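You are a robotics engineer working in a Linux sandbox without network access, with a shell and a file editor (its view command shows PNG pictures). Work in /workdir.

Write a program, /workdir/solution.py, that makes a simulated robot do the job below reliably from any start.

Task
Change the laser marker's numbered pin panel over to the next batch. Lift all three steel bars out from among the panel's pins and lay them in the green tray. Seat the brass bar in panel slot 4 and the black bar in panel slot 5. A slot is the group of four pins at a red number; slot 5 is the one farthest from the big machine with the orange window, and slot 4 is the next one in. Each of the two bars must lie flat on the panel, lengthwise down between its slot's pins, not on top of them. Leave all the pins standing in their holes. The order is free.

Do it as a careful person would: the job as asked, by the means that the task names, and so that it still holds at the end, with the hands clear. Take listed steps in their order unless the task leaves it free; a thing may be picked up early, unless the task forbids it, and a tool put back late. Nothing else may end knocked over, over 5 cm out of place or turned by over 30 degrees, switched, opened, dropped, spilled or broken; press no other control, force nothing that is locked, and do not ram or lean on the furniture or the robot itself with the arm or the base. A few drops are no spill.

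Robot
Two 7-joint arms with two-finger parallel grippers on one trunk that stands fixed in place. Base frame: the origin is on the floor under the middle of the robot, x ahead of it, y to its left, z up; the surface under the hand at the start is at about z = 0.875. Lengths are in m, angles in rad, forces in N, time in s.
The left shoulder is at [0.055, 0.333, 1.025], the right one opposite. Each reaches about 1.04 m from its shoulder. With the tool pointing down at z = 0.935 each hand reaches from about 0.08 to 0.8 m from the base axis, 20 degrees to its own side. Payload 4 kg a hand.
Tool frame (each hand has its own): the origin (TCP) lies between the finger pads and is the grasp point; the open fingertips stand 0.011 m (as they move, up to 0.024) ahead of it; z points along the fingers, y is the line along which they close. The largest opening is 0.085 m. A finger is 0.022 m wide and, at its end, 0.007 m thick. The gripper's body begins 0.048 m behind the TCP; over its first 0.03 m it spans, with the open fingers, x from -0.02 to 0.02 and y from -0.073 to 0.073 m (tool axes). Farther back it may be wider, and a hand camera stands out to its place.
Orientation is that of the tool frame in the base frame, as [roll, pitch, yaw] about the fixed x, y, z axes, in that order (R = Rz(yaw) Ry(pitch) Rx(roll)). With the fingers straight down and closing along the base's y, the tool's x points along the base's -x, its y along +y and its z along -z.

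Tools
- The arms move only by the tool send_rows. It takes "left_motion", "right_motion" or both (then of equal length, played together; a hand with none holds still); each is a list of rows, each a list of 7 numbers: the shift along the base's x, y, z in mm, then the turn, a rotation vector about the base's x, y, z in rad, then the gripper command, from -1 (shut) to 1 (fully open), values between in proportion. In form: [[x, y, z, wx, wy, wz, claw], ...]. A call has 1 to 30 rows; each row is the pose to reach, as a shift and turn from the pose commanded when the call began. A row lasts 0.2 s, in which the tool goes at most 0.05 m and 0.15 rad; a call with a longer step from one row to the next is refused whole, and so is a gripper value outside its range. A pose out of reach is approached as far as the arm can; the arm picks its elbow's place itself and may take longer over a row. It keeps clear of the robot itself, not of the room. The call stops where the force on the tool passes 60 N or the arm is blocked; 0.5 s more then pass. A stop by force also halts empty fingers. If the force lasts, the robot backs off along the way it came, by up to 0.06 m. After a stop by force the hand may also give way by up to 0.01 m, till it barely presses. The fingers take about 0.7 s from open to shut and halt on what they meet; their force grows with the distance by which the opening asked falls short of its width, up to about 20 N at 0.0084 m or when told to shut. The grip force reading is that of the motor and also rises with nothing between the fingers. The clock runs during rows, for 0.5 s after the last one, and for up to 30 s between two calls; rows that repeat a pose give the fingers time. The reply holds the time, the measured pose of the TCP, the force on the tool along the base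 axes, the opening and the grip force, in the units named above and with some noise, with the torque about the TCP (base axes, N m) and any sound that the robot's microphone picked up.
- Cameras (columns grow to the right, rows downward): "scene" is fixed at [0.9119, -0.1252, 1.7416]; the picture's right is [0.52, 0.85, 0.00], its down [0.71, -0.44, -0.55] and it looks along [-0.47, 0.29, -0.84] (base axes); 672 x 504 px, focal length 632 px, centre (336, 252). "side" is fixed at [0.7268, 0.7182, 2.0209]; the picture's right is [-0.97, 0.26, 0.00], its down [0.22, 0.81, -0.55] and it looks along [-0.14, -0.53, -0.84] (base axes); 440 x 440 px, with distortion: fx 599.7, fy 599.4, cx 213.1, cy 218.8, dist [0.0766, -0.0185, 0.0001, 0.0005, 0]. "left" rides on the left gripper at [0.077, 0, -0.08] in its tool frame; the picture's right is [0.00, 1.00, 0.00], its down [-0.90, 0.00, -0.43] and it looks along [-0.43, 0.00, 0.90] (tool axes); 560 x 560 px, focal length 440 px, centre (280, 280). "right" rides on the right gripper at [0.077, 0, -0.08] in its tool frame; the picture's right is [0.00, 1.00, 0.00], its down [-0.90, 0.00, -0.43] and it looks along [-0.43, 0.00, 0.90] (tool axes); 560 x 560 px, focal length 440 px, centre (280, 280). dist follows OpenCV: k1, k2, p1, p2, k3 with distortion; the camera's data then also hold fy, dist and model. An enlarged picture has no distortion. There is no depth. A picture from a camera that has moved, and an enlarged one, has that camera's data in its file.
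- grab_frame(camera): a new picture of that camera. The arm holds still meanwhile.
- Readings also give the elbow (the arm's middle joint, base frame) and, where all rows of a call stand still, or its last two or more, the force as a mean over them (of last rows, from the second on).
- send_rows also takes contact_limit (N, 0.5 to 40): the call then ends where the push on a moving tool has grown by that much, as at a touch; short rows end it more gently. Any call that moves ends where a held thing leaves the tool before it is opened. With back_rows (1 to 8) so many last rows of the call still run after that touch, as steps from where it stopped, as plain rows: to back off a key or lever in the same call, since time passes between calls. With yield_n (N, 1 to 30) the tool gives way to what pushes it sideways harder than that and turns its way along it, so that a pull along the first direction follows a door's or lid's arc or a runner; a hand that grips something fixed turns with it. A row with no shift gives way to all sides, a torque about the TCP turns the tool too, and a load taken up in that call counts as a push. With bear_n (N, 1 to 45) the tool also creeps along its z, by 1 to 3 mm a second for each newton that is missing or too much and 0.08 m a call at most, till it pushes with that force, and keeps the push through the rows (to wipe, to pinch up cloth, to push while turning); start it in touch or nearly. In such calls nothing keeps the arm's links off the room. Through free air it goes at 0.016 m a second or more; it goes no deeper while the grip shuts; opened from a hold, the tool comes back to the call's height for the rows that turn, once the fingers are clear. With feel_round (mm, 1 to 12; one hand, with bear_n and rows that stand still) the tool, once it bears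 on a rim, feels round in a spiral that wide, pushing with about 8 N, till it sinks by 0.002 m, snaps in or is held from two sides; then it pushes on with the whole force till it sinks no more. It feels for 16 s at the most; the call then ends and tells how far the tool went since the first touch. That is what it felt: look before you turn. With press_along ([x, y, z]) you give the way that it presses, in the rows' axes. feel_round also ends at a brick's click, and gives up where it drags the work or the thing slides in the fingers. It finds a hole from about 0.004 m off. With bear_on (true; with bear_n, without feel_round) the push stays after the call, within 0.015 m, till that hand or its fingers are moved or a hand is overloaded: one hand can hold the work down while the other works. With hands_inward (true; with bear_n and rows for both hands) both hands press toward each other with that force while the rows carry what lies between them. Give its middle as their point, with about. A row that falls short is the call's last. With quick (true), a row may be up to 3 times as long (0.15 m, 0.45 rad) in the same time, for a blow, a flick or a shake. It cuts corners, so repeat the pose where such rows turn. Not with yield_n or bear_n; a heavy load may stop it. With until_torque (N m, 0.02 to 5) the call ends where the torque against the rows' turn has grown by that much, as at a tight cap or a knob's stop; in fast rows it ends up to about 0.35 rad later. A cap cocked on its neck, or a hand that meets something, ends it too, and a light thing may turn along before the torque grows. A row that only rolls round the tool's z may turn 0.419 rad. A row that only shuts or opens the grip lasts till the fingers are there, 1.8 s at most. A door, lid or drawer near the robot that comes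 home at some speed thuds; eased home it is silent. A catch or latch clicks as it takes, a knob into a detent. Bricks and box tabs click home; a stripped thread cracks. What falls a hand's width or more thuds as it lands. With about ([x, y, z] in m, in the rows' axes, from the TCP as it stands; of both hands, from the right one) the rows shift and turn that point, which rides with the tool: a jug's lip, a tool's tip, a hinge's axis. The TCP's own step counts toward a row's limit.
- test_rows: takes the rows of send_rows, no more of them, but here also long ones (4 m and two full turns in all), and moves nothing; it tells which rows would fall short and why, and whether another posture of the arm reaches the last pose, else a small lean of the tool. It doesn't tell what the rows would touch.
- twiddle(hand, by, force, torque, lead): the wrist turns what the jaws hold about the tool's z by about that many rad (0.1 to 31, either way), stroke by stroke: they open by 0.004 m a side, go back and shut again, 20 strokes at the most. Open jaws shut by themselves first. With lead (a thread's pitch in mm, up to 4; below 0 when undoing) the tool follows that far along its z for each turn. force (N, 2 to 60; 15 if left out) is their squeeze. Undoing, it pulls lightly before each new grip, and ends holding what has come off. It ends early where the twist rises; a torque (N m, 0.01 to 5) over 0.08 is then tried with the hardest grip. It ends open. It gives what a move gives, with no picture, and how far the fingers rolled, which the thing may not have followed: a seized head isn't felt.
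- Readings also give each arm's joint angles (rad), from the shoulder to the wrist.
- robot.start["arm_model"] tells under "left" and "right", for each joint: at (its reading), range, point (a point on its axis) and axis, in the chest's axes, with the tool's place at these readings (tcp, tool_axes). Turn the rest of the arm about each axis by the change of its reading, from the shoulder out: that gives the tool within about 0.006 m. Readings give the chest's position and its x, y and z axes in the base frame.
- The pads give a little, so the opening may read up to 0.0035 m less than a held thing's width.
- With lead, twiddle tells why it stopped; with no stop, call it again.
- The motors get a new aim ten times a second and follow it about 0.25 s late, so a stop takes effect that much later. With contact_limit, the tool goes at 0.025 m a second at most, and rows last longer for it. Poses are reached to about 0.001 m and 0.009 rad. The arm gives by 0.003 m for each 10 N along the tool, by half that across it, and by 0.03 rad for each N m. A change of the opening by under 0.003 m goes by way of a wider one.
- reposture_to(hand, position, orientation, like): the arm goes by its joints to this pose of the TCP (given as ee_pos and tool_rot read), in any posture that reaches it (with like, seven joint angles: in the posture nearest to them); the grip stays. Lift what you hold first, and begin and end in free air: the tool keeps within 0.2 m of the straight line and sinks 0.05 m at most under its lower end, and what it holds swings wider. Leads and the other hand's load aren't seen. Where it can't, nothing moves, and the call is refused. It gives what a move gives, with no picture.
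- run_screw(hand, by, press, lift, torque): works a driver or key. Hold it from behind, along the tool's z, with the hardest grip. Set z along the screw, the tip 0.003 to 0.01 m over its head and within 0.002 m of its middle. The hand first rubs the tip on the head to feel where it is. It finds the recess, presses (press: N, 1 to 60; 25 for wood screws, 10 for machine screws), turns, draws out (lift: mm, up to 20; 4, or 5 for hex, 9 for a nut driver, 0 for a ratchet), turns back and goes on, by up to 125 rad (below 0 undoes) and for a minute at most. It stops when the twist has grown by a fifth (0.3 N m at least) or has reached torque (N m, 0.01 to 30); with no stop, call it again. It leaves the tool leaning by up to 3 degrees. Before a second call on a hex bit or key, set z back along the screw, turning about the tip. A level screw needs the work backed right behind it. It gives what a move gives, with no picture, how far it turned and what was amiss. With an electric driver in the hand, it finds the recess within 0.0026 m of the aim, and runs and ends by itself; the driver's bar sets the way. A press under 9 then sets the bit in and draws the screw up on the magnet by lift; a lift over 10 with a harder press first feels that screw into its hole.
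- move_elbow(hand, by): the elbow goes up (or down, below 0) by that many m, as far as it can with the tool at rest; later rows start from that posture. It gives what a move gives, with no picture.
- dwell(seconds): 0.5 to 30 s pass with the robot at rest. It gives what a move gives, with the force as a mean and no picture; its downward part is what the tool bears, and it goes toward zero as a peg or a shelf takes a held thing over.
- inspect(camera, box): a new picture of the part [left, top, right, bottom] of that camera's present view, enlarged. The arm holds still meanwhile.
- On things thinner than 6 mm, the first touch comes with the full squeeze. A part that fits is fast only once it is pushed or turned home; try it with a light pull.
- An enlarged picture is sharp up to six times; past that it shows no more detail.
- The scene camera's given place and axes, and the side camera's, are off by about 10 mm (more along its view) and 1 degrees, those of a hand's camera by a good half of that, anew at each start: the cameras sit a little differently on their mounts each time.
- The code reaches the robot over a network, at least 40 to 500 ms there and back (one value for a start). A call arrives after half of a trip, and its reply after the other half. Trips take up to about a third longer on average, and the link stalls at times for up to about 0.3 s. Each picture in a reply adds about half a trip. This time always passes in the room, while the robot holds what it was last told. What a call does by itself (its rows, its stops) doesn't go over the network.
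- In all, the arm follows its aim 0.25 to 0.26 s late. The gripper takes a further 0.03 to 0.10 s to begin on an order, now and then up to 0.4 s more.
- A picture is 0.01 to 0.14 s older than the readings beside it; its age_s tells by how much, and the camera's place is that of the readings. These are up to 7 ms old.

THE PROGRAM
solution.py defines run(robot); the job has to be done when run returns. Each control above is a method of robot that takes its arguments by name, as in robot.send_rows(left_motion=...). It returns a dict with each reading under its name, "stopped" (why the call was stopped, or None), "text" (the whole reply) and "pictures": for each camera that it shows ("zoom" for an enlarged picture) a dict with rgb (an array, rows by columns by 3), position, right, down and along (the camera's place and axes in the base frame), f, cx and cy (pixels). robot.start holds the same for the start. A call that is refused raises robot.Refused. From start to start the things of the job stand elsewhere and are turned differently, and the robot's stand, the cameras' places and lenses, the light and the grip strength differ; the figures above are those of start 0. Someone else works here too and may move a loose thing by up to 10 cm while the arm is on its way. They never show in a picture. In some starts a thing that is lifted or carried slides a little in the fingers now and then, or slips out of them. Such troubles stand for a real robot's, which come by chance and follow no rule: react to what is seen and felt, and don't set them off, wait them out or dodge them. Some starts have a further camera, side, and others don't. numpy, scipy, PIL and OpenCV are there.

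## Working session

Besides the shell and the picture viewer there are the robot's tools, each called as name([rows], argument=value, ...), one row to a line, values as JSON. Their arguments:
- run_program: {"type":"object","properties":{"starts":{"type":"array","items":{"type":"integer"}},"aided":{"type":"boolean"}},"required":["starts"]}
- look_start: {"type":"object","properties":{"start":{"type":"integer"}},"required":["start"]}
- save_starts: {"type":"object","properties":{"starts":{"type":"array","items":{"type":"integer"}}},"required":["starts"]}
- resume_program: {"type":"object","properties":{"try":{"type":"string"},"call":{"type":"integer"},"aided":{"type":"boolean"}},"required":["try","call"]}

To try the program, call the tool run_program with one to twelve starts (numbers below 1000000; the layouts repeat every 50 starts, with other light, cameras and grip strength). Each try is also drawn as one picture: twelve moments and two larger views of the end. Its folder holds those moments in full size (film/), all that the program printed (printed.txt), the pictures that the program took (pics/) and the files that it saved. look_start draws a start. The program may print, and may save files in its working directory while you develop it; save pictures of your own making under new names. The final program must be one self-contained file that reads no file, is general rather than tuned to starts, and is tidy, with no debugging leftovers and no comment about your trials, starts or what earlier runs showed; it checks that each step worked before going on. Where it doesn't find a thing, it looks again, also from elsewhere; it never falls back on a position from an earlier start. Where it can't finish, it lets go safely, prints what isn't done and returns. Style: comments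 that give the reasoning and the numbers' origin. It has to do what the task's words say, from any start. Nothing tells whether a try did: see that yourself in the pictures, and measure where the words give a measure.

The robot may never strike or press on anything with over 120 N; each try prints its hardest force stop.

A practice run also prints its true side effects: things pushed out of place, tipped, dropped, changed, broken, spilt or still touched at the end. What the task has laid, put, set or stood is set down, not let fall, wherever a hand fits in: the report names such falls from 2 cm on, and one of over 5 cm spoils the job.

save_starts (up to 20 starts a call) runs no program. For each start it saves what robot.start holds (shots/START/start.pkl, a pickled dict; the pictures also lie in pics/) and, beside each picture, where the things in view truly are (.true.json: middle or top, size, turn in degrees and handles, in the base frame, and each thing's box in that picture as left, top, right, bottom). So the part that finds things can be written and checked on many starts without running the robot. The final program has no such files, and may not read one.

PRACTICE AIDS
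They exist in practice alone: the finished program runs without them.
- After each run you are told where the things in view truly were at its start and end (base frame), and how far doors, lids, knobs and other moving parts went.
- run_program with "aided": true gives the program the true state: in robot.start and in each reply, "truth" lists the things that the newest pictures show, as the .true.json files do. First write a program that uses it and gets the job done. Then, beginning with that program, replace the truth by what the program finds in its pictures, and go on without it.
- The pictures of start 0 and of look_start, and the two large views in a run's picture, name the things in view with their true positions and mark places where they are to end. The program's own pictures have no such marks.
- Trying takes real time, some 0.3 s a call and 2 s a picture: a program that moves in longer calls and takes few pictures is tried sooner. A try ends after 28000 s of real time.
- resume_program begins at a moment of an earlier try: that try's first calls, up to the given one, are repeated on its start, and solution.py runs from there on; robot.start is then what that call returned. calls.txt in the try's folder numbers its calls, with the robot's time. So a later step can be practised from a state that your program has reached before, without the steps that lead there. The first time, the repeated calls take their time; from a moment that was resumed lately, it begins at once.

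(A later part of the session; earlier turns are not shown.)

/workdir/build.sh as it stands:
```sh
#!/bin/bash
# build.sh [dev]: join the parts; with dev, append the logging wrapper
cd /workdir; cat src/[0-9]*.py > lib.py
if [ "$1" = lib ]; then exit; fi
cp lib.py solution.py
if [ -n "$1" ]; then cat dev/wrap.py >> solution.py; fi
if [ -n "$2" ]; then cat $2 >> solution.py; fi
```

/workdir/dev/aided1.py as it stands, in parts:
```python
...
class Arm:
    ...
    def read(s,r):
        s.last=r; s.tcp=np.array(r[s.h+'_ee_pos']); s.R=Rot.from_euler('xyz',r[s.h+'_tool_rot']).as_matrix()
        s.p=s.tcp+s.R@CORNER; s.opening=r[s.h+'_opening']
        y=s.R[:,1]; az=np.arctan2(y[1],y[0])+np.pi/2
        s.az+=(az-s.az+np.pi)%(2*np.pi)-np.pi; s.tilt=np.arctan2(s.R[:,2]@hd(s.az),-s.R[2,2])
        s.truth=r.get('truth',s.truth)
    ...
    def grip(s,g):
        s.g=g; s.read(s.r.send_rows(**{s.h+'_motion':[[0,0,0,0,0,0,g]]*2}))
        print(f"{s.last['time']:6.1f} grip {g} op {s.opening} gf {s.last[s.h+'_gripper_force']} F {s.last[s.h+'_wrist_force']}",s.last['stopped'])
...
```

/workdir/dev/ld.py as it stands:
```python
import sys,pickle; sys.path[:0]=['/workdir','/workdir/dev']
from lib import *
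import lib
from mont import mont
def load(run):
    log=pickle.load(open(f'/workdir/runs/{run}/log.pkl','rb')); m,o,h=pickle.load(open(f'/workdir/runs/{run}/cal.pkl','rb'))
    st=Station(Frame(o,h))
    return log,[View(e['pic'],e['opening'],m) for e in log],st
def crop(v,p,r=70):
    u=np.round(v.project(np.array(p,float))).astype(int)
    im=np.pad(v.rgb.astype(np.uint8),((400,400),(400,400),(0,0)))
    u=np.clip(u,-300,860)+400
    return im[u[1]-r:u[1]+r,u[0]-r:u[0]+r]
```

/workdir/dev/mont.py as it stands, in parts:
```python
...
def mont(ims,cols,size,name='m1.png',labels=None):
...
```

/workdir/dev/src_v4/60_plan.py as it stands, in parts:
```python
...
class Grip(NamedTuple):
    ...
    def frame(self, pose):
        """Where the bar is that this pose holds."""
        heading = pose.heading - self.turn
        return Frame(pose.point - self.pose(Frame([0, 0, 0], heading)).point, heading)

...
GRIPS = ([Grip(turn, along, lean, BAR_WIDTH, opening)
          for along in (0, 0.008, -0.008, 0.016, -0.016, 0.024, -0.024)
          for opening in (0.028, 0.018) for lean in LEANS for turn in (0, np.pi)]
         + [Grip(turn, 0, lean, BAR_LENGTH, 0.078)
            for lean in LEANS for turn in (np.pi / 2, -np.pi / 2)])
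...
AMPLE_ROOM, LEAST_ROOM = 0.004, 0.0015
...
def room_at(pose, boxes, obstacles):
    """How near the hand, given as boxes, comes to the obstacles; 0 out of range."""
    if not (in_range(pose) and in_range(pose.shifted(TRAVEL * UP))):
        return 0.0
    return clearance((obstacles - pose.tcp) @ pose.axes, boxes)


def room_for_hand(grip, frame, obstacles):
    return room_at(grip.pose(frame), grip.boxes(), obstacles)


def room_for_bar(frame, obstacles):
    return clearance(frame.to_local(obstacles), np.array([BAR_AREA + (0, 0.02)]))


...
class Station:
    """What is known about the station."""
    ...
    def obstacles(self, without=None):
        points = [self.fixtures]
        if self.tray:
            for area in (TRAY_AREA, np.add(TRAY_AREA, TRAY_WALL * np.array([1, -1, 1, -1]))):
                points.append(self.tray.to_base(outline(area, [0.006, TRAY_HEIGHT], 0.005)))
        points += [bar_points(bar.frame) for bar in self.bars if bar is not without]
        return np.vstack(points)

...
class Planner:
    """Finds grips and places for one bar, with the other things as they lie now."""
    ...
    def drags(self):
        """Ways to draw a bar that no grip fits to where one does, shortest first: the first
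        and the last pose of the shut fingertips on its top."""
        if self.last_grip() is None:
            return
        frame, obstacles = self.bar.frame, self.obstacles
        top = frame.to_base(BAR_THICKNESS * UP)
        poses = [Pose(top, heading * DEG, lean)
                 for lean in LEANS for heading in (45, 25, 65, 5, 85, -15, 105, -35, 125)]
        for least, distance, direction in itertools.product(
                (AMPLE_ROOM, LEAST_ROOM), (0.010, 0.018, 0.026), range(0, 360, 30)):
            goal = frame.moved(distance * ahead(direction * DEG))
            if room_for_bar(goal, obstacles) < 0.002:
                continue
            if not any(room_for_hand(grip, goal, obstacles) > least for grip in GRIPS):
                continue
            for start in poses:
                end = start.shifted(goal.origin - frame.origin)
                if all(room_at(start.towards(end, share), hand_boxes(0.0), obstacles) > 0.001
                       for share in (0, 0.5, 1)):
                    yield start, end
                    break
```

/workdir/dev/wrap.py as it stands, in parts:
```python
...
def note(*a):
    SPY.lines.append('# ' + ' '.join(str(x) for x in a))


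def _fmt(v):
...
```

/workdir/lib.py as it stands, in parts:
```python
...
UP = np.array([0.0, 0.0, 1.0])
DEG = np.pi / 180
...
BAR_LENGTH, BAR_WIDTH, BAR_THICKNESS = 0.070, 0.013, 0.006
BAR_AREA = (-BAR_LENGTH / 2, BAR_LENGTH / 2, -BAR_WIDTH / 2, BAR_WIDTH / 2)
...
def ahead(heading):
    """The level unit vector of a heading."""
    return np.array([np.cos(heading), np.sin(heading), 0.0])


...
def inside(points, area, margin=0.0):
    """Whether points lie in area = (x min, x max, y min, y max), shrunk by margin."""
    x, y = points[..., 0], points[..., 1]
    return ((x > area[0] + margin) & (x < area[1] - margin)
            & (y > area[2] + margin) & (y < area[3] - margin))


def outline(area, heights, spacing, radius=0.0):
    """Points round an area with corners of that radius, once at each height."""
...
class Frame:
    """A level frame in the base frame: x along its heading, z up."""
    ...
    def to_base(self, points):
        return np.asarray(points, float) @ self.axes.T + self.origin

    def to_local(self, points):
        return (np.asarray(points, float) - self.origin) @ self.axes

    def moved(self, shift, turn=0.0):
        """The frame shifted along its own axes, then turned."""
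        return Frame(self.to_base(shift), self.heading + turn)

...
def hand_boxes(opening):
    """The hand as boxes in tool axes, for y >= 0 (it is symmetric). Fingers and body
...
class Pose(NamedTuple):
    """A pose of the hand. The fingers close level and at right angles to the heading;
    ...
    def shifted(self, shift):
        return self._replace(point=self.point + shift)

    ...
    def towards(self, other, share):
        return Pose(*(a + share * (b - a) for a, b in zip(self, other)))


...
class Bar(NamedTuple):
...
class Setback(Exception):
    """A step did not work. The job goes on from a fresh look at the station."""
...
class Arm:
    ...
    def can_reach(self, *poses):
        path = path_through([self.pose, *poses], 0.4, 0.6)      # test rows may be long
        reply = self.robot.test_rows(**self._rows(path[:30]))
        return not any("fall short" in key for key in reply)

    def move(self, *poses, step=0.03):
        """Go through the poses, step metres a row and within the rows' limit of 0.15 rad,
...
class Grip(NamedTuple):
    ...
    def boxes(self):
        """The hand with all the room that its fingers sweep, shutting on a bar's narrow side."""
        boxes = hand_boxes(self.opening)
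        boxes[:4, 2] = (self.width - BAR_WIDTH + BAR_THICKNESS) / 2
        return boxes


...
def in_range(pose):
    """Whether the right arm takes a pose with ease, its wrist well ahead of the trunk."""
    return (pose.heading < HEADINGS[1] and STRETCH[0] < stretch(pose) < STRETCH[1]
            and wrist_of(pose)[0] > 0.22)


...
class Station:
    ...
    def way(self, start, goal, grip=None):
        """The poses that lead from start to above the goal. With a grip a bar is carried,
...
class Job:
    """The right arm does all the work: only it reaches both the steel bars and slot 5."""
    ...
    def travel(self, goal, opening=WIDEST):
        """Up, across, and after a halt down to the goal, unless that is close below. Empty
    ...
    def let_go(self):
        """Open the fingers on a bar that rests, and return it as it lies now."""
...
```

```bash
cd /workdir && python - <<'E'
p='src/60_plan.py'; s=open(p).read()
a=s.index('        frame, obstacles = self.bar.frame, self.obstacles\n        top =')
s=s[:a]+'''        frame = self.bar.frame
        top = frame.to_base(BAR_THICKNESS * UP)
        poses = [Pose(top, heading * DEG, lean)
                 for lean in LEANS for heading in (45, 25, 65, 5, 85, -15, 105, -35, 125)]
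        # A bar that has fallen onto the rim or another bar may as well slide along on them.
        on_top = inside(frame.to_local(self.obstacles), BAR_AREA, 0.001).any()
        for in_the_way, least, distance, direction in itertools.product(
                [self.obstacles] + [self.station.fixtures] * int(on_top),
                (AMPLE_ROOM, LEAST_ROOM), (0.010, 0.018, 0.026, 0.034), range(0, 360, 30)):
            goal = frame.moved(distance * ahead(direction * DEG))
            if room_for_bar(goal, in_the_way) < 0.002:
                continue
            if not any(room_for_hand(grip, goal, self.obstacles) > least for grip in GRIPS):
                continue
            for start in poses:
                end = start.shifted(goal.origin - frame.origin)
                if all(room_at(start.towards(end, share), hand_boxes(0.0), in_the_way) > 0.001
                       for share in (0, 0.5, 1)):
                    yield start, end
                    break
'''
open(p,'w').write(s)
E
./build.sh dev; cd dev; cat > mc2.py <<'E'
from ld import *
import time
LAY,R=pickle.load(open('mc.pkl','rb'))
ims=[];lab=[]
for r in [r for r in R if r[2] in ('none',)][:35]:
    o,h,t,a,B=LAY[r[0]]; st=Station(Frame(o,h)); st.tray=Frame(t,a); st.bars=[Bar(k,Frame(c,a),.8) for k,c,a in r[5]]
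    st.laid=[b.frame for b in st.bars[:-1]]
    t0=time.time(); d=next(Planner(st,st.bars[-1]).drags(),None); t0=time.time()-t0
    f=Frame(*r[4]); im=np.full((220,220,3),255,np.uint8); lv=Frame(f.origin,h)
    def px(p): q=lv.to_local(p); return np.round(np.c_[110-q[:,1]*1300,110-q[:,0]*1300]).astype(np.int32)
    for p in px(st.obstacles(st.bars[-1])): cv2.circle(im,tuple(p.tolist()),1,(0,0,0),-1)
    cv2.polylines(im,[px(f.to_base(outline(BAR_AREA,[0],.1)))],True,(255,0,0),1); cv2.rectangle(im,(0,0),(219,219),(0,0,255))
    if d: cv2.polylines(im,[px(f.to_base(outline(BAR_AREA,[0],.1))+d[1].point-d[0].point)],True,(0,180,0),1)
    ims.append(im); lab.append(f"{r[0]} {t0:.0f}s {bool(d)}")
mont(ims,7,220,labels=lab)
E
time python mc2.py
```

```text
real	3m3.238s
user	2m41.847s
sys	0m19.556s
```

View /workdir/m1.png

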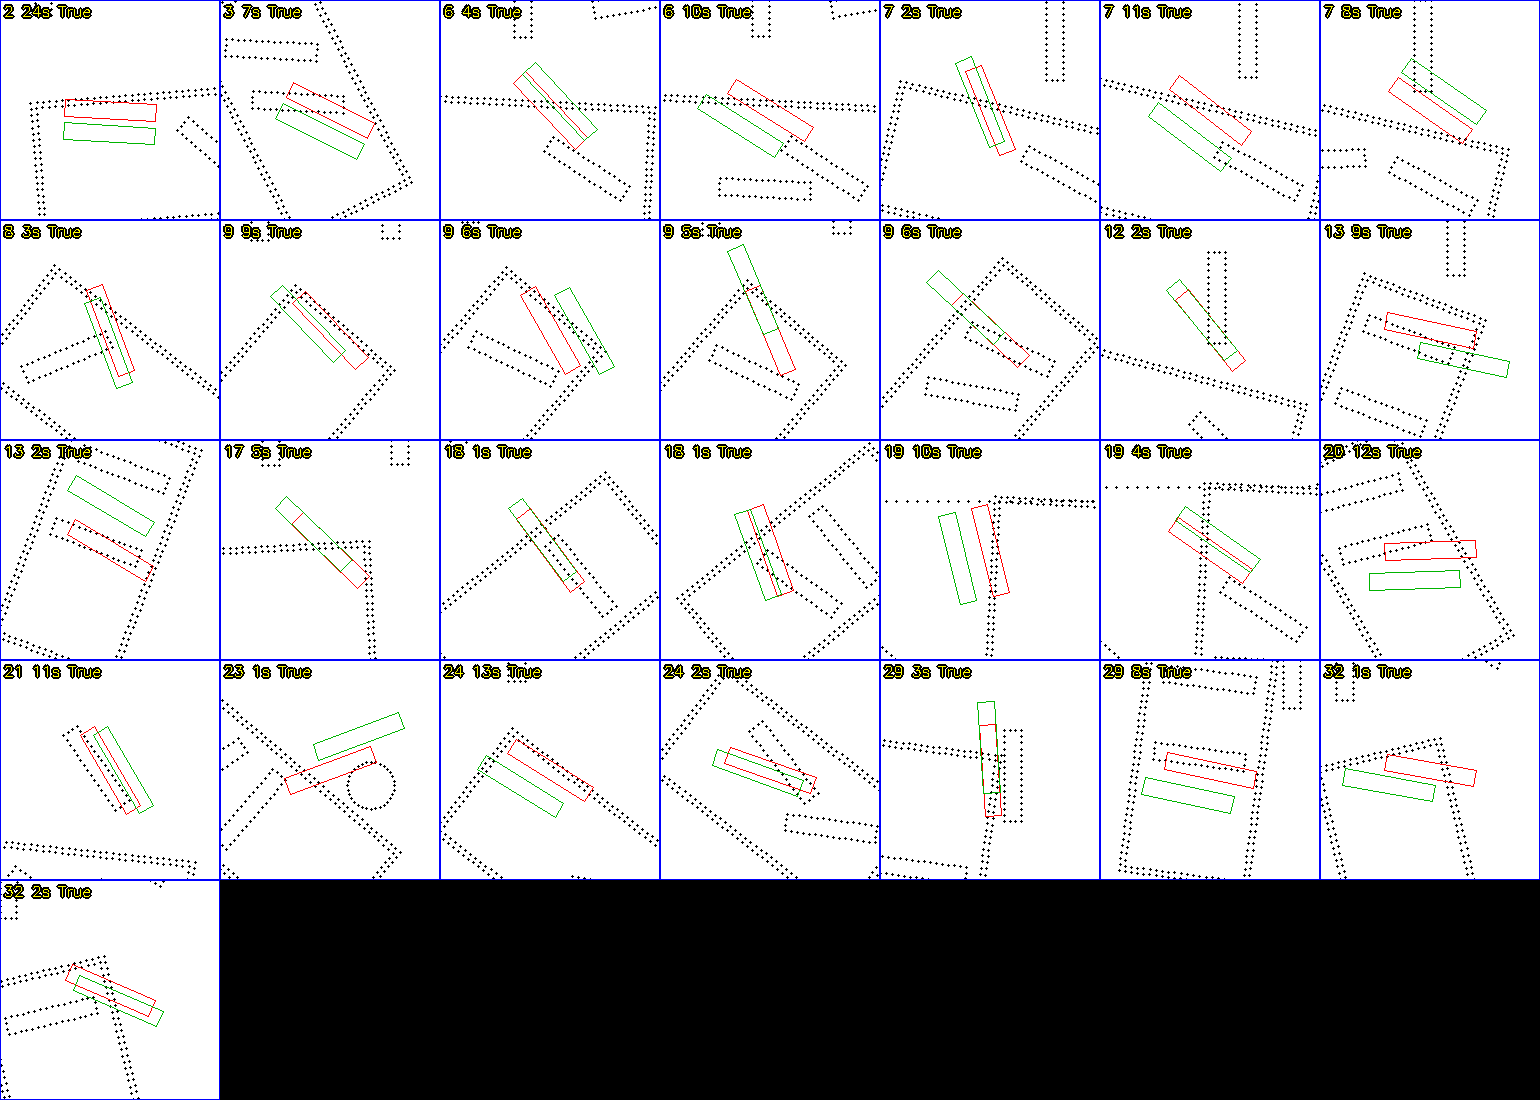

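```bash
cd /workdir && cat > dev/hook2.py <<'E'


# ---- development only: drop steel bars on the rim or on laid bars where no grip fits
_lay = Job.lay_in_tray
_count = [0]


def _lay2(job, place):
    st, (bar, grip) = job.station, job.held
    _count[0] += 1
    if _count[0] not in (2, 4):
        return _lay(job, place)
    rng = np.random.default_rng([_count[0], int(abs(job.robot.start['right_ee_pos'][1]) * 1e4)])
    obstacles = st.obstacles()
    for _ in range(400):
        f = st.tray.moved([rng.uniform(-.09, .09), rng.uniform(-.05, .05), 0.004], rng.uniform(0, 2 * np.pi))
        pose = grip.pose(f.moved(0.011 * UP))
        if not in_range(pose) or room_for_bar(f, obstacles) > 0 or room_at(pose, grip.boxes(), st.fixtures) < .01:
            continue
        if any(room_for_hand(g, f, obstacles) > LEAST_ROOM for g in GRIPS):
            continue
        if job.arm.can_reach(*st.way(job.arm.pose, pose, grip), pose):
            job.travel(pose.shifted(0.015 * UP)); job.arm.move(pose, step=0.005); job.let_go()
            job.arm.move(pose.shifted(0.02 * UP), step=0.005)
            note('PLANTED', _fmt(f))
            raise Setback('planted')
    _lay(job, place)


Job.lay_in_tray = _lay2
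E
./build.sh dev dev/hook2.py
```

```text
(no output)
```

run_program(starts=[103,106,109,113,118,120,124,129], aided=true)

```text
start 103: the program ran to its end; ended at 784 s after 259 calls; force stops 0; side effects: none; picture: runs/023_start103/film.png
truly, at the start (base frame, m): steel bar middle [0.69, 0.215, 0.965], turned 135.0 degrees; done tray top [0.372, -0.02, 0.879], turned 72.0 degrees; brass bar middle [0.474, 0.049, 0.878], turned 135.0 degrees; panel slot 4 top [0.687, 0.212, 0.962], turned 135.0 degrees; black aluminium bar middle [0.544, -0.021, 0.88], turned 135.0 degrees; panel slot 5 top [0.636, 0.262, 0.962], turned 135.0 degrees; steel bar middle [0.737, 0.161, 0.965], turned 135.0 degrees; steel bar middle [0.788, 0.111, 0.965], turned 135.0 degrees; marked-parts tray middle [0.372, -0.02, 0.881], turned 72.0 degrees; locating pin middle [0.61, 0.251, 0.963], turned 135.0 degrees; locating pin middle [0.625, 0.236, 0.963], turned 135.0 degrees; locating pin middle [0.661, 0.201, 0.963], turned 135.0 degrees; locating pin middle [0.647, 0.288, 0.963], turned 135.0 degrees; locating pin middle [0.662, 0.273, 0.963], turned 135.0 degrees; locating pin middle [0.676, 0.186, 0.963], turned 135.0 degrees; locating pin middle [0.698, 0.238, 0.963], turned 135.0 degrees
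truly, at the end (base frame, m): steel bar middle [0.384, 0.025, 0.882], turned -138.0 degrees; done tray top [0.372, -0.02, 0.879], turned 72.0 degrees; brass bar middle [0.687, 0.212, 0.965], turned 135.0 degrees; panel slot 4 top [0.687, 0.212, 0.962], turned 135.0 degrees; black aluminium bar middle [0.638, 0.262, 0.965], turned 135.0 degrees; panel slot 5 top [0.636, 0.262, 0.962], turned 135.0 degrees; steel bar middle [0.358, -0.062, 0.882], turned -138.0 degrees; steel bar middle [0.371, -0.019, 0.882], turned -138.0 degrees; gauge lever middle [0.321, 0.788, 1.07], turned to -0.0 degrees (shut 0.0, open 30.0); gauge plunger middle [0.356, 0.752, 1.012], slid to -0.0 (shut 0.0, open 0.014); marked-parts tray middle [0.372, -0.02, 0.881], turned 72.0 degrees; thickness gauge middle [0.339, 0.735, 0.98], turned 135.0 degrees; parts scale middle [0.495, 0.608, 0.884], turned 135.0 degrees; station three button flap middle [0.577, -0.459, 0.893], turned to -0.0 degrees (shut 0.0, open 115.0); rubber stamp middle [0.488, 0.813, 0.914], turned 135.0 degrees; station two button flap middle [0.754, -0.282, 0.893], turned to -0.0 degrees (shut 0.0, open 115.0)
truly, parts that move: gauge lever turns from 0 (shut) to 30 (open) degrees: -0 at the start, -0 to -0 on the way, -0 at the end; gauge plunger slides from 0 (shut) to 14 (open) mm: -0 at the start, -0 to -0 on the way, -0 at the end; station three button flap turns from 0 (shut) to 115 (open) degrees: -0 at the start, -0 to -0 on the way, -0 at the end; station two button flap turns from 0 (shut) to 115 (open) degrees: -0 at the start, -0 to -0 on the way, -0 at the end
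Setback: planted
Setback: the bar did not stay where it was set down
Setback: planted
The panel is changed over.

start 106: the program ran to its end; ended at 5085 s after 1226 calls; force stops 0; side effects: none; picture: runs/023_start106/film.png
truly, at the start (base frame, m): steel bar middle [0.725, 0.179, 0.965], turned 135.0 degrees; done tray top [0.418, -0.086, 0.88], turned -48.0 degrees; brass bar middle [0.509, 0.014, 0.878], turned 135.0 degrees; panel slot 4 top [0.722, 0.176, 0.962], turned 135.0 degrees; black aluminium bar middle [0.566, -0.056, 0.88], turned 57.0 degrees; panel slot 5 top [0.672, 0.227, 0.962], turned 135.0 degrees; steel bar middle [0.773, 0.126, 0.965], turned 135.0 degrees; steel bar middle [0.823, 0.075, 0.965], turned 135.0 degrees; gauge plunger middle [0.392, 0.717, 1.012], slid to -0.0 (shut 0.0, open 0.014); degreaser spray middle [0.251, 0.774, 1.01], turned -60.0 degrees; thickness gauge middle [0.375, 0.7, 0.98], turned 135.0 degrees; marked-parts tray middle [0.418, -0.086, 0.882], turned -48.0 degrees; glass cleaner spray middle [0.191, 0.884, 1.01], turned -75.0 degrees; parts scale middle [0.53, 0.573, 0.884], turned 135.0 degrees; parts scale tare button middle [0.552, 0.672, 0.894], slid to -0.0 (shut 0.0, open 0.002); rubber stamp middle [0.523, 0.778, 0.914], turned 135.0 degrees
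truly, at the end (base frame, m): steel bar middle [0.38, -0.053, 0.883], turned -165.0 degrees; done tray top [0.418, -0.086, 0.88], turned -48.0 degrees; brass bar middle [0.724, 0.177, 0.965], turned 135.0 degrees; panel slot 4 top [0.722, 0.176, 0.962], turned 135.0 degrees; black aluminium bar middle [0.673, 0.226, 0.965], turned 135.0 degrees; panel slot 5 top [0.672, 0.227, 0.962], turned 135.0 degrees; steel bar middle [0.434, -0.132, 0.883], turned 48.0 degrees; steel bar middle [0.415, -0.11, 0.889], turned -116.0 degrees; gauge plunger middle [0.392, 0.717, 1.012], slid to -0.0 (shut 0.0, open 0.014); degreaser spray middle [0.251, 0.774, 1.01], turned -60.0 degrees; thickness gauge middle [0.375, 0.7, 0.98], turned 135.0 degrees; station three button flap middle [0.613, -0.494, 0.893], turned to -0.0 degrees (shut 0.0, open 115.0); station three start button middle [0.618, -0.499, 0.891], slid to -0.0 (shut 0.0, open 0.004); marked-parts tray middle [0.418, -0.086, 0.882], turned -48.0 degrees; glass cleaner spray middle [0.191, 0.884, 1.01], turned -75.0 degrees; station two button flap middle [0.79, -0.317, 0.893], turned to -0.0 degrees (shut 0.0, open 115.0)
truly, parts that move: gauge plunger slides from 0 (shut) to 14 (open) mm: -0 at the start, -0 to -0 on the way, -0 at the end; parts scale tare button slides from 0 (shut) to 2 (open) mm: -0 at the start, -0 to -0 on the way, -0 at the end; station three button flap turns from 0 (shut) to 115 (open) degrees: -0 at the start, -0 to -0 on the way, -0 at the end; station two button flap turns from 0 (shut) to 115 (open) degrees: -0 at the start, -0 to -0 on the way, -0 at the end; station two start button slides from 0 (shut) to 4 (open) mm: -0 at the start, -0 to -0 on the way, -0 at the end; station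 three start button slides from 0 (shut) to 4 (open) mm: -0 at the start, -0 to -0 on the way, -0 at the end
Setback: stopped in row 1 (right hand): the held thing left the tool; the commanded pose is now the measured one
Setback: planted
Setback: planted
Setback: the bar or the tray is no longer where it was
Setback: the bar or the tray is no longer where it was
Setback: the bar or the tray is no longer where it was
Setback: the bar or the tray is no longer where it was
Setback: the bar or the tray is no longer where it was
Setback: the bar or the tray is no longer where it was
Setback: the bar or the tray is no longer where it was
Setback: the bar or the tray is no longer where it was
Setback: the bar or the tray is no longer where it was
Setback: the bar or the tray is no longer where it was
Setback: the bar or the tray is no longer where it was
Setback: the bar or the tray is no longer where it was
Setback: the bar or the tray is no longer where it was
Setback: the bar or the tray is no longer where it was
Setback: the bar or the tray is no longer where it was
Setback: the bar or the tray is no longer where it was
Setback: the bar or the tray is no longer where it was
Not done: 2 of the steel bars could not be laid in the tray.

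start 109: the program ran to its end; ended at 4595 s after 1057 calls; force stops 0; side effects: none; picture: runs/023_start109/film.png
truly, at the start (base frame, m): steel bar middle [0.69, 0.215, 0.965], turned 135.0 degrees; done tray top [0.355, -0.078, 0.88], turned -175.0 degrees; brass bar middle [0.474, 0.049, 0.878], turned 135.0 degrees; panel slot 4 top [0.687, 0.212, 0.962], turned 135.0 degrees; black aluminium bar middle [0.544, -0.021, 0.88], turned 135.0 degrees; panel slot 5 top [0.636, 0.262, 0.962], turned 135.0 degrees; steel bar middle [0.737, 0.161, 0.965], turned 135.0 degrees; steel bar middle [0.788, 0.111, 0.965], turned 135.0 degrees; marked-parts tray middle [0.355, -0.078, 0.882], turned -175.0 degrees; locating pin middle [0.61, 0.251, 0.963], turned 135.0 degrees; locating pin middle [0.625, 0.236, 0.963], turned 135.0 degrees; locating pin middle [0.647, 0.288, 0.963], turned 135.0 degrees; locating pin middle [0.661, 0.201, 0.963], turned 135.0 degrees
truly, at the end (base frame, m): steel bar middle [0.323, -0.077, 0.883], turned -146.0 degrees; done tray top [0.355, -0.078, 0.88], turned -175.0 degrees; brass bar middle [0.689, 0.212, 0.965], turned 135.0 degrees; panel slot 4 top [0.687, 0.212, 0.962], turned 135.0 degrees; black aluminium bar middle [0.638, 0.263, 0.965], turned 135.0 degrees; panel slot 5 top [0.636, 0.262, 0.962], turned 135.0 degrees; steel bar middle [0.368, -0.075, 0.883], turned -161.0 degrees; steel bar middle [0.412, -0.071, 0.884], turned -160.0 degrees; gauge lever middle [0.321, 0.788, 1.07], turned to -0.0 degrees (shut 0.0, open 30.0); gauge plunger middle [0.356, 0.752, 1.012], slid to -0.0 (shut 0.0, open 0.014); degreaser spray trigger middle [0.197, 0.841, 1.1], turned to -0.0 degrees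 (shut 0.0, open 20.0); marked-parts tray middle [0.355, -0.078, 0.882], turned -175.0 degrees; degreaser spray middle [0.216, 0.81, 1.01], turned -60.0 degrees; thickness gauge middle [0.339, 0.735, 0.98], turned 135.0 degrees; parts scale middle [0.495, 0.608, 0.884], turned 135.0 degrees; glass cleaner spray middle [0.156, 0.919, 1.01], turned -75.0 degrees
truly, parts that move: gauge lever turns from 0 (shut) to 30 (open) degrees: -0 at the start, -0 to -0 on the way, -0 at the end; gauge plunger slides from 0 (shut) to 14 (open) mm: -0 at the start, -0 to -0 on the way, -0 at the end; degreaser spray trigger turns from 0 (shut) to 20 (open) degrees: -0 at the start, -0 to -0 on the way, -0 at the end; station two button flap turns from 0 (shut) to 115 (open) degrees: -0 at the start, -0 to -0 on the way, -0 at the end
Setback: planted
Setback: a finger came down on something
Setback: the bar or the tray is no longer where it was
Setback: a finger came down on something
Setback: a finger came down on something
Setback: the bar or the tray is no longer where it was
Setback: a finger came down on something
Setback: the bar or the tray is no longer where it was
Setback: the bar or the tray is no longer where it was
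Setback: a finger came down on something
Setback: the bar or the tray is no longer where it was
Setback: the bar or the tray is no longer where it was
Setback: a finger came down on something
Setback: the bar or the tray is no longer where it was
Setback: the bar or the tray is no longer where it was
Setback: a pose was out of reach
Setback: the bar or the tray is no longer where it was
The panel is changed over.

start 113: the program ran to its end; ended at 1046 s after 305 calls; force stops 0; side effects: none; picture: runs/023_start113/film.png
truly, at the start (base frame, m): steel bar middle [0.725, 0.179, 0.965], turned 135.0 degrees; done tray top [0.37, -0.045, 0.879], turned -155.0 degrees; brass bar middle [0.509, 0.014, 0.878], turned 135.0 degrees; panel slot 4 top [0.722, 0.176, 0.962], turned 135.0 degrees; black aluminium bar middle [0.585, -0.076, 0.88], turned 67.0 degrees; panel slot 5 top [0.672, 0.227, 0.962], turned 135.0 degrees; steel bar middle [0.773, 0.126, 0.965], turned 135.0 degrees; steel bar middle [0.823, 0.075, 0.965], turned 135.0 degrees; marked-parts tray middle [0.37, -0.045, 0.881], turned -155.0 degrees; locating pin middle [0.646, 0.216, 0.963], turned 135.0 degrees; locating pin middle [0.661, 0.201, 0.963], turned 135.0 degrees; locating pin middle [0.683, 0.253, 0.963], turned 135.0 degrees; locating pin middle [0.696, 0.165, 0.963], turned 135.0 degrees; locating pin middle [0.711, 0.15, 0.963], turned 135.0 degrees; locating pin middle [0.698, 0.238, 0.963], turned 135.0 degrees
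truly, at the end (base frame, m): steel bar middle [0.422, -0.022, 0.882], turned 24.0 degrees; done tray top [0.367, -0.045, 0.879], turned -156.0 degrees; brass bar middle [0.722, 0.177, 0.965], turned 135.0 degrees; panel slot 4 top [0.722, 0.176, 0.962], turned 135.0 degrees; black aluminium bar middle [0.673, 0.229, 0.965], turned 135.0 degrees; panel slot 5 top [0.672, 0.227, 0.962], turned 135.0 degrees; steel bar middle [0.366, -0.043, 0.882], turned -157.0 degrees; steel bar middle [0.326, -0.063, 0.882], turned 39.0 degrees; gauge plunger middle [0.392, 0.717, 1.012], slid to -0.0 (shut 0.0, open 0.014); degreaser spray middle [0.251, 0.774, 1.01], turned -60.0 degrees; marked-parts tray middle [0.367, -0.045, 0.881], turned -156.0 degrees; thickness gauge middle [0.375, 0.7, 0.98], turned 135.0 degrees; glass cleaner spray middle [0.191, 0.884, 1.01], turned -75.0 degrees; station three button flap middle [0.613, -0.494, 0.893], turned to -0.0 degrees (shut 0.0, open 115.0); parts scale middle [0.53, 0.573, 0.884], turned 135.0 degrees; station three start button middle [0.618, -0.499, 0.891], slid to -0.0 (shut 0.0, open 0.004)
truly, parts that move: gauge plunger slides from 0 (shut) to 14 (open) mm: -0 at the start, -0 to -0 on the way, -0 at the end; station three button flap turns from 0 (shut) to 115 (open) degrees: -0 at the start, -0 to -0 on the way, -0 at the end; station three start button slides from 0 (shut) to 4 (open) mm: -0 at the start, -0 to -0 on the way, -0 at the end; station two button flap turns from 0 (shut) to 115 (open) degrees: -0 at the start, -0 to -0 on the way, -0 at the end; station two start button slides from 0 (shut) to 4 (open) mm: -0 at the start, -0 to -0 on the way, -0 at the end
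Setback: planted
Setback: stopped in row 10 (right hand): the held thing left the tool; the commanded pose is now the measured one
Setback: the bar or the tray is no longer where it was
Setback: planted
The panel is changed over.

start 118: the program ran to its end; ended at 1982 s after 502 calls; force stops 0; side effects: none; picture: runs/023_start118/film.png
truly, at the start (base frame, m): steel bar middle [0.69, 0.215, 0.965], turned 135.0 degrees; done tray top [0.46, -0.155, 0.881], turned 174.0 degrees; brass bar middle [0.474, 0.049, 0.878], turned 135.0 degrees; panel slot 4 top [0.687, 0.212, 0.962], turned 135.0 degrees; black aluminium bar middle [0.527, -0.019, 0.88], turned -93.0 degrees; panel slot 5 top [0.636, 0.262, 0.962], turned 135.0 degrees; steel bar middle [0.737, 0.161, 0.965], turned 135.0 degrees; steel bar middle [0.788, 0.111, 0.965], turned 135.0 degrees; marked-parts tray middle [0.46, -0.155, 0.883], turned 174.0 degrees; locating pin middle [0.61, 0.251, 0.963], turned 135.0 degrees; locating pin middle [0.625, 0.236, 0.963], turned 135.0 degrees; locating pin middle [0.647, 0.288, 0.963], turned 135.0 degrees; locating pin middle [0.662, 0.273, 0.963], turned 135.0 degrees; locating pin middle [0.661, 0.201, 0.963], turned 135.0 degrees; locating pin middle [0.676, 0.186, 0.963], turned 135.0 degrees; locating pin middle [0.698, 0.238, 0.963], turned 135.0 degrees
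truly, at the end (base frame, m): steel bar middle [0.46, -0.162, 0.883], turned 177.0 degrees; done tray top [0.46, -0.155, 0.881], turned 175.0 degrees; brass bar middle [0.688, 0.212, 0.965], turned 135.0 degrees; panel slot 4 top [0.687, 0.212, 0.962], turned 135.0 degrees; black aluminium bar middle [0.637, 0.262, 0.965], turned -45.0 degrees; panel slot 5 top [0.636, 0.262, 0.962], turned 135.0 degrees; steel bar middle [0.502, -0.158, 0.884], turned 176.0 degrees; steel bar middle [0.416, -0.152, 0.883], turned -168.0 degrees; gauge lever middle [0.321, 0.788, 1.07], turned to -0.0 degrees (shut 0.0, open 30.0); marked-parts tray middle [0.459, -0.155, 0.883], turned 175.0 degrees; gauge plunger middle [0.356, 0.752, 1.012], slid to -0.0 (shut 0.0, open 0.014); degreaser spray middle [0.216, 0.81, 1.01], turned -60.0 degrees; thickness gauge middle [0.339, 0.735, 0.98], turned 135.0 degrees; parts scale middle [0.495, 0.608, 0.884], turned 135.0 degrees; rubber stamp middle [0.488, 0.813, 0.914], turned 135.0 degrees; station two button flap middle [0.754, -0.282, 0.893], turned to -0.0 degrees (shut 0.0, open 115.0)
truly, parts that move: gauge lever turns from 0 (shut) to 30 (open) degrees: -0 at the start, -0 to -0 on the way, -0 at the end; gauge plunger slides from 0 (shut) to 14 (open) mm: -0 at the start, -0 to -0 on the way, -0 at the end; station two button flap turns from 0 (shut) to 115 (open) degrees: -0 at the start, -0 to -0 on the way, -0 at the end; station two start button slides from 0 (shut) to 4 (open) mm: -0 at the start, -0 to -0 on the way, -0 at the end
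Setback: planted
Setback: planted
Setback: the bar did not stay where it was set down
Setback: a finger came down on something
Setback: the bar did not stay where it was set down
The panel is changed over.

start 120: the program ran to its end; ended at 5250 s after 1403 calls; force stops 0; side effects: none; picture: runs/023_start120/film.png
truly, at the start (base frame, m): steel bar middle [0.76, 0.215, 0.965], turned 135.0 degrees; done tray top [0.419, -0.046, 0.879], turned -105.0 degrees; brass bar middle [0.544, 0.049, 0.878], turned 135.0 degrees; panel slot 4 top [0.758, 0.212, 0.962], turned 135.0 degrees; black aluminium bar middle [0.615, -0.021, 0.88], turned 135.0 degrees; panel slot 5 top [0.707, 0.262, 0.962], turned 135.0 degrees; steel bar middle [0.808, 0.161, 0.965], turned 135.0 degrees; steel bar middle [0.859, 0.111, 0.965], turned 135.0 degrees; marked-parts tray middle [0.419, -0.046, 0.881], turned -105.0 degrees; locating pin middle [0.681, 0.251, 0.963], turned 135.0 degrees; locating pin middle [0.696, 0.236, 0.963], turned 135.0 degrees; locating pin middle [0.718, 0.288, 0.963], turned 135.0 degrees; locating pin middle [0.732, 0.201, 0.963], turned 135.0 degrees; locating pin middle [0.733, 0.273, 0.963], turned 135.0 degrees; locating pin middle [0.747, 0.186, 0.963], turned 135.0 degrees; locating pin middle [0.768, 0.238, 0.963], turned 135.0 degrees
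truly, at the end (base frame, m): steel bar middle [0.412, -0.058, 0.882], turned 58.0 degrees; done tray top [0.43, -0.034, 0.879], turned -106.0 degrees; brass bar middle [0.758, 0.211, 0.965], turned 135.0 degrees; panel slot 4 top [0.758, 0.212, 0.962], turned 135.0 degrees; black aluminium bar middle [0.708, 0.264, 0.965], turned -45.0 degrees; panel slot 5 top [0.707, 0.262, 0.962], turned 135.0 degrees; steel bar middle [0.445, 0.021, 0.882], turned 73.0 degrees; steel bar middle [0.434, -0.021, 0.882], turned 59.0 degrees; marked-parts tray middle [0.43, -0.034, 0.881], turned -106.0 degrees; thickness gauge middle [0.41, 0.735, 0.98], turned 135.0 degrees; station three button flap middle [0.648, -0.459, 0.893], turned to -0.0 degrees (shut 0.0, open 115.0); station three start button middle [0.653, -0.464, 0.891], slid to -0.0 (shut 0.0, open 0.004); station two button flap middle [0.825, -0.282, 0.893], turned to -0.0 degrees (shut 0.0, open 115.0); parts scale middle [0.566, 0.608, 0.884], turned 135.0 degrees; station two start button middle [0.83, -0.287, 0.891], slid to -0.0 (shut 0.0, open 0.004)
truly, parts that move: degreaser spray trigger turns from 0 (shut) to 20 (open) degrees: -0 at the start, -0 to -0 on the way, -0 at the end; station three button flap turns from 0 (shut) to 115 (open) degrees: -0 at the start, -0 to -0 on the way, -0 at the end; station three start button slides from 0 (shut) to 4 (open) mm: -0 at the start, -0 to -0 on the way, -0 at the end; station two button flap turns from 0 (shut) to 115 (open) degrees: -0 at the start, -0 to -0 on the way, -0 at the end; station two start button slides from 0 (shut) to 4 (open) mm: -0 at the start, -0 to -0 on the way, -0 at the end; station three upper jaw slides from 0 (shut) to 4 (open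) mm: -0 at the start, -0 to -0 on the way, -0 at the end
Setback: planted
Setback: a finger came down on something
Setback: the bar or the tray is no longer where it was
Setback: the bar or the tray is no longer where it was
Setback: the bar or the tray is no longer where it was
Setback: the bar or the tray is no longer where it was
Setback: the bar or the tray is no longer where it was
Setback: a finger came down on something
Setback: the bar or the tray is no longer where it was
Setback: a finger came down on something
Setback: the bar or the tray is no longer where it was
Setback: planted
Setback: stopped in row 1 (right hand): the held thing left the tool; the commanded pose is now the measured one
The panel is changed over.

start 124: the program ran to its end; ended at 1882 s after 430 calls; force stops 0; side effects: none; picture: runs/023_start124/film.png
truly, at the start (base frame, m): steel bar middle [0.69, 0.215, 0.965], turned 135.0 degrees; done tray top [0.454, -0.168, 0.88], turned -82.0 degrees; brass bar middle [0.474, 0.049, 0.878], turned 135.0 degrees; panel slot 4 top [0.687, 0.212, 0.962], turned 135.0 degrees; black aluminium bar middle [0.544, -0.021, 0.88], turned 135.0 degrees; panel slot 5 top [0.636, 0.262, 0.962], turned 135.0 degrees; steel bar middle [0.737, 0.161, 0.965], turned 135.0 degrees; steel bar middle [0.788, 0.111, 0.965], turned 135.0 degrees; marked-parts tray middle [0.454, -0.168, 0.882], turned -82.0 degrees; locating pin middle [0.61, 0.251, 0.963], turned 135.0 degrees; locating pin middle [0.625, 0.236, 0.963], turned 135.0 degrees; locating pin middle [0.647, 0.288, 0.963], turned 135.0 degrees
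truly, at the end (base frame, m): steel bar middle [0.461, -0.215, 0.883], turned 37.0 degrees; done tray top [0.454, -0.168, 0.88], turned -82.0 degrees; brass bar middle [0.686, 0.211, 0.965], turned 135.0 degrees; panel slot 4 top [0.687, 0.212, 0.962], turned 135.0 degrees; black aluminium bar middle [0.637, 0.264, 0.965], turned -45.0 degrees; panel slot 5 top [0.636, 0.262, 0.962], turned 135.0 degrees; steel bar middle [0.449, -0.139, 0.884], turned -158.0 degrees; steel bar middle [0.484, -0.18, 0.884], turned -180.0 degrees; gauge lever middle [0.321, 0.788, 1.07], turned to -0.0 degrees (shut 0.0, open 30.0); gauge plunger middle [0.356, 0.752, 1.012], slid to -0.0 (shut 0.0, open 0.014); marked-parts tray middle [0.454, -0.168, 0.882], turned -82.0 degrees; degreaser spray middle [0.216, 0.81, 1.01], turned -60.0 degrees; thickness gauge middle [0.339, 0.735, 0.98], turned 135.0 degrees; station three button flap middle [0.577, -0.459, 0.893], turned to -0.0 degrees (shut 0.0, open 115.0); station three start button middle [0.583, -0.464, 0.891], slid to -0.0 (shut 0.0, open 0.004); station two button flap middle [0.754, -0.282, 0.893], turned to -0.0 degrees (shut 0.0, open 115.0)
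truly, parts that move: gauge lever turns from 0 (shut) to 30 (open) degrees: -0 at the start, -0 to -0 on the way, -0 at the end; gauge plunger slides from 0 (shut) to 14 (open) mm: -0 at the start, -0 to -0 on the way, -0 at the end; station three button flap turns from 0 (shut) to 115 (open) degrees: -0 at the start, -0 to -0 on the way, -0 at the end; station two button flap turns from 0 (shut) to 115 (open) degrees: -0 at the start, -0 to -0 on the way, -0 at the end; station two start button slides from 0 (shut) to 4 (open) mm: -0 at the start, -0 to -0 on the way, -0 at the end; station three start button slides from 0 (shut) to 4 (open) mm: -0 at the start, -0 to -0 on the way, -0 at the end
Setback: stopped in row 10 (right hand): the held thing left the tool; the commanded pose is now the measured one
Setback: stopped in row 11 (right hand): the held thing left the tool; the commanded pose is now the measured one
Setback: planted
Setback: stopped in row 12 (right hand): the held thing left the tool; the commanded pose is now the measured one
Setback: stopped in row 7 (right hand): the held thing left the tool; the commanded pose is now the measured one
Not done: 1 of the steel bars could not be laid in the tray.

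start 129: the program ran to its end; ended at 1763 s after 518 calls; force stops 0; side effects: none; picture: runs/023_start129/film.png
truly, at the start (base frame, m): steel bar middle [0.69, 0.215, 0.965], turned 135.0 degrees; done tray top [0.375, 0.045, 0.879], turned 38.0 degrees; brass bar middle [0.475, 0.049, 0.878], turned 133.0 degrees; panel slot 4 top [0.687, 0.212, 0.962], turned 135.0 degrees; black aluminium bar middle [0.525, -0.035, 0.88], turned -60.0 degrees; panel slot 5 top [0.636, 0.262, 0.962], turned 135.0 degrees; steel bar middle [0.737, 0.161, 0.965], turned 135.0 degrees; steel bar middle [0.788, 0.111, 0.965], turned 135.0 degrees; marked-parts tray middle [0.375, 0.045, 0.881], turned 38.0 degrees; locating pin middle [0.61, 0.251, 0.963], turned 135.0 degrees; locating pin middle [0.625, 0.236, 0.963], turned 135.0 degrees; locating pin middle [0.647, 0.288, 0.963], turned 135.0 degrees; locating pin middle [0.662, 0.273, 0.963], turned 135.0 degrees; locating pin middle [0.661, 0.201, 0.963], turned 135.0 degrees; locating pin middle [0.676, 0.186, 0.963], turned 135.0 degrees; locating pin middle [0.698, 0.238, 0.963], turned 135.0 degrees
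truly, at the end (base frame, m): steel bar middle [0.36, 0.006, 0.882], turned -139.0 degrees; done tray top [0.358, 0.005, 0.879], turned 40.0 degrees; brass bar middle [0.687, 0.213, 0.965], turned -45.0 degrees; panel slot 4 top [0.687, 0.212, 0.962], turned 135.0 degrees; black aluminium bar middle [0.637, 0.261, 0.965], turned -44.0 degrees; panel slot 5 top [0.636, 0.262, 0.962], turned 135.0 degrees; steel bar middle [0.404, 0.045, 0.882], turned -140.0 degrees; steel bar middle [0.324, -0.025, 0.882], turned 39.0 degrees; marked-parts tray middle [0.358, 0.005, 0.881], turned 40.0 degrees; parts scale middle [0.495, 0.608, 0.884], turned 135.0 degrees; station three button flap middle [0.577, -0.459, 0.893], turned to -0.0 degrees (shut 0.0, open 115.0); station three start button middle [0.583, -0.464, 0.891], slid to -0.0 (shut 0.0, open 0.004); station two button flap middle [0.754, -0.282, 0.893], turned to -0.0 degrees (shut 0.0, open 115.0); station two start button middle [0.759, -0.287, 0.891], slid to -0.0 (shut 0.0, open 0.004)
truly, parts that move: station three button flap turns from 0 (shut) to 115 (open) degrees: -0 at the start, -0 to -0 on the way, -0 at the end; station three start button slides from 0 (shut) to 4 (open) mm: -0 at the start, -0 to -0 on the way, -0 at the end; station two button flap turns from 0 (shut) to 115 (open) degrees: -0 at the start, -0 to -0 on the way, -0 at the end; station two start button slides from 0 (shut) to 4 (open) mm: -0 at the start, -0 to -0 on the way, -0 at the end
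Setback: planted
Setback: planted
The panel is changed over.
```

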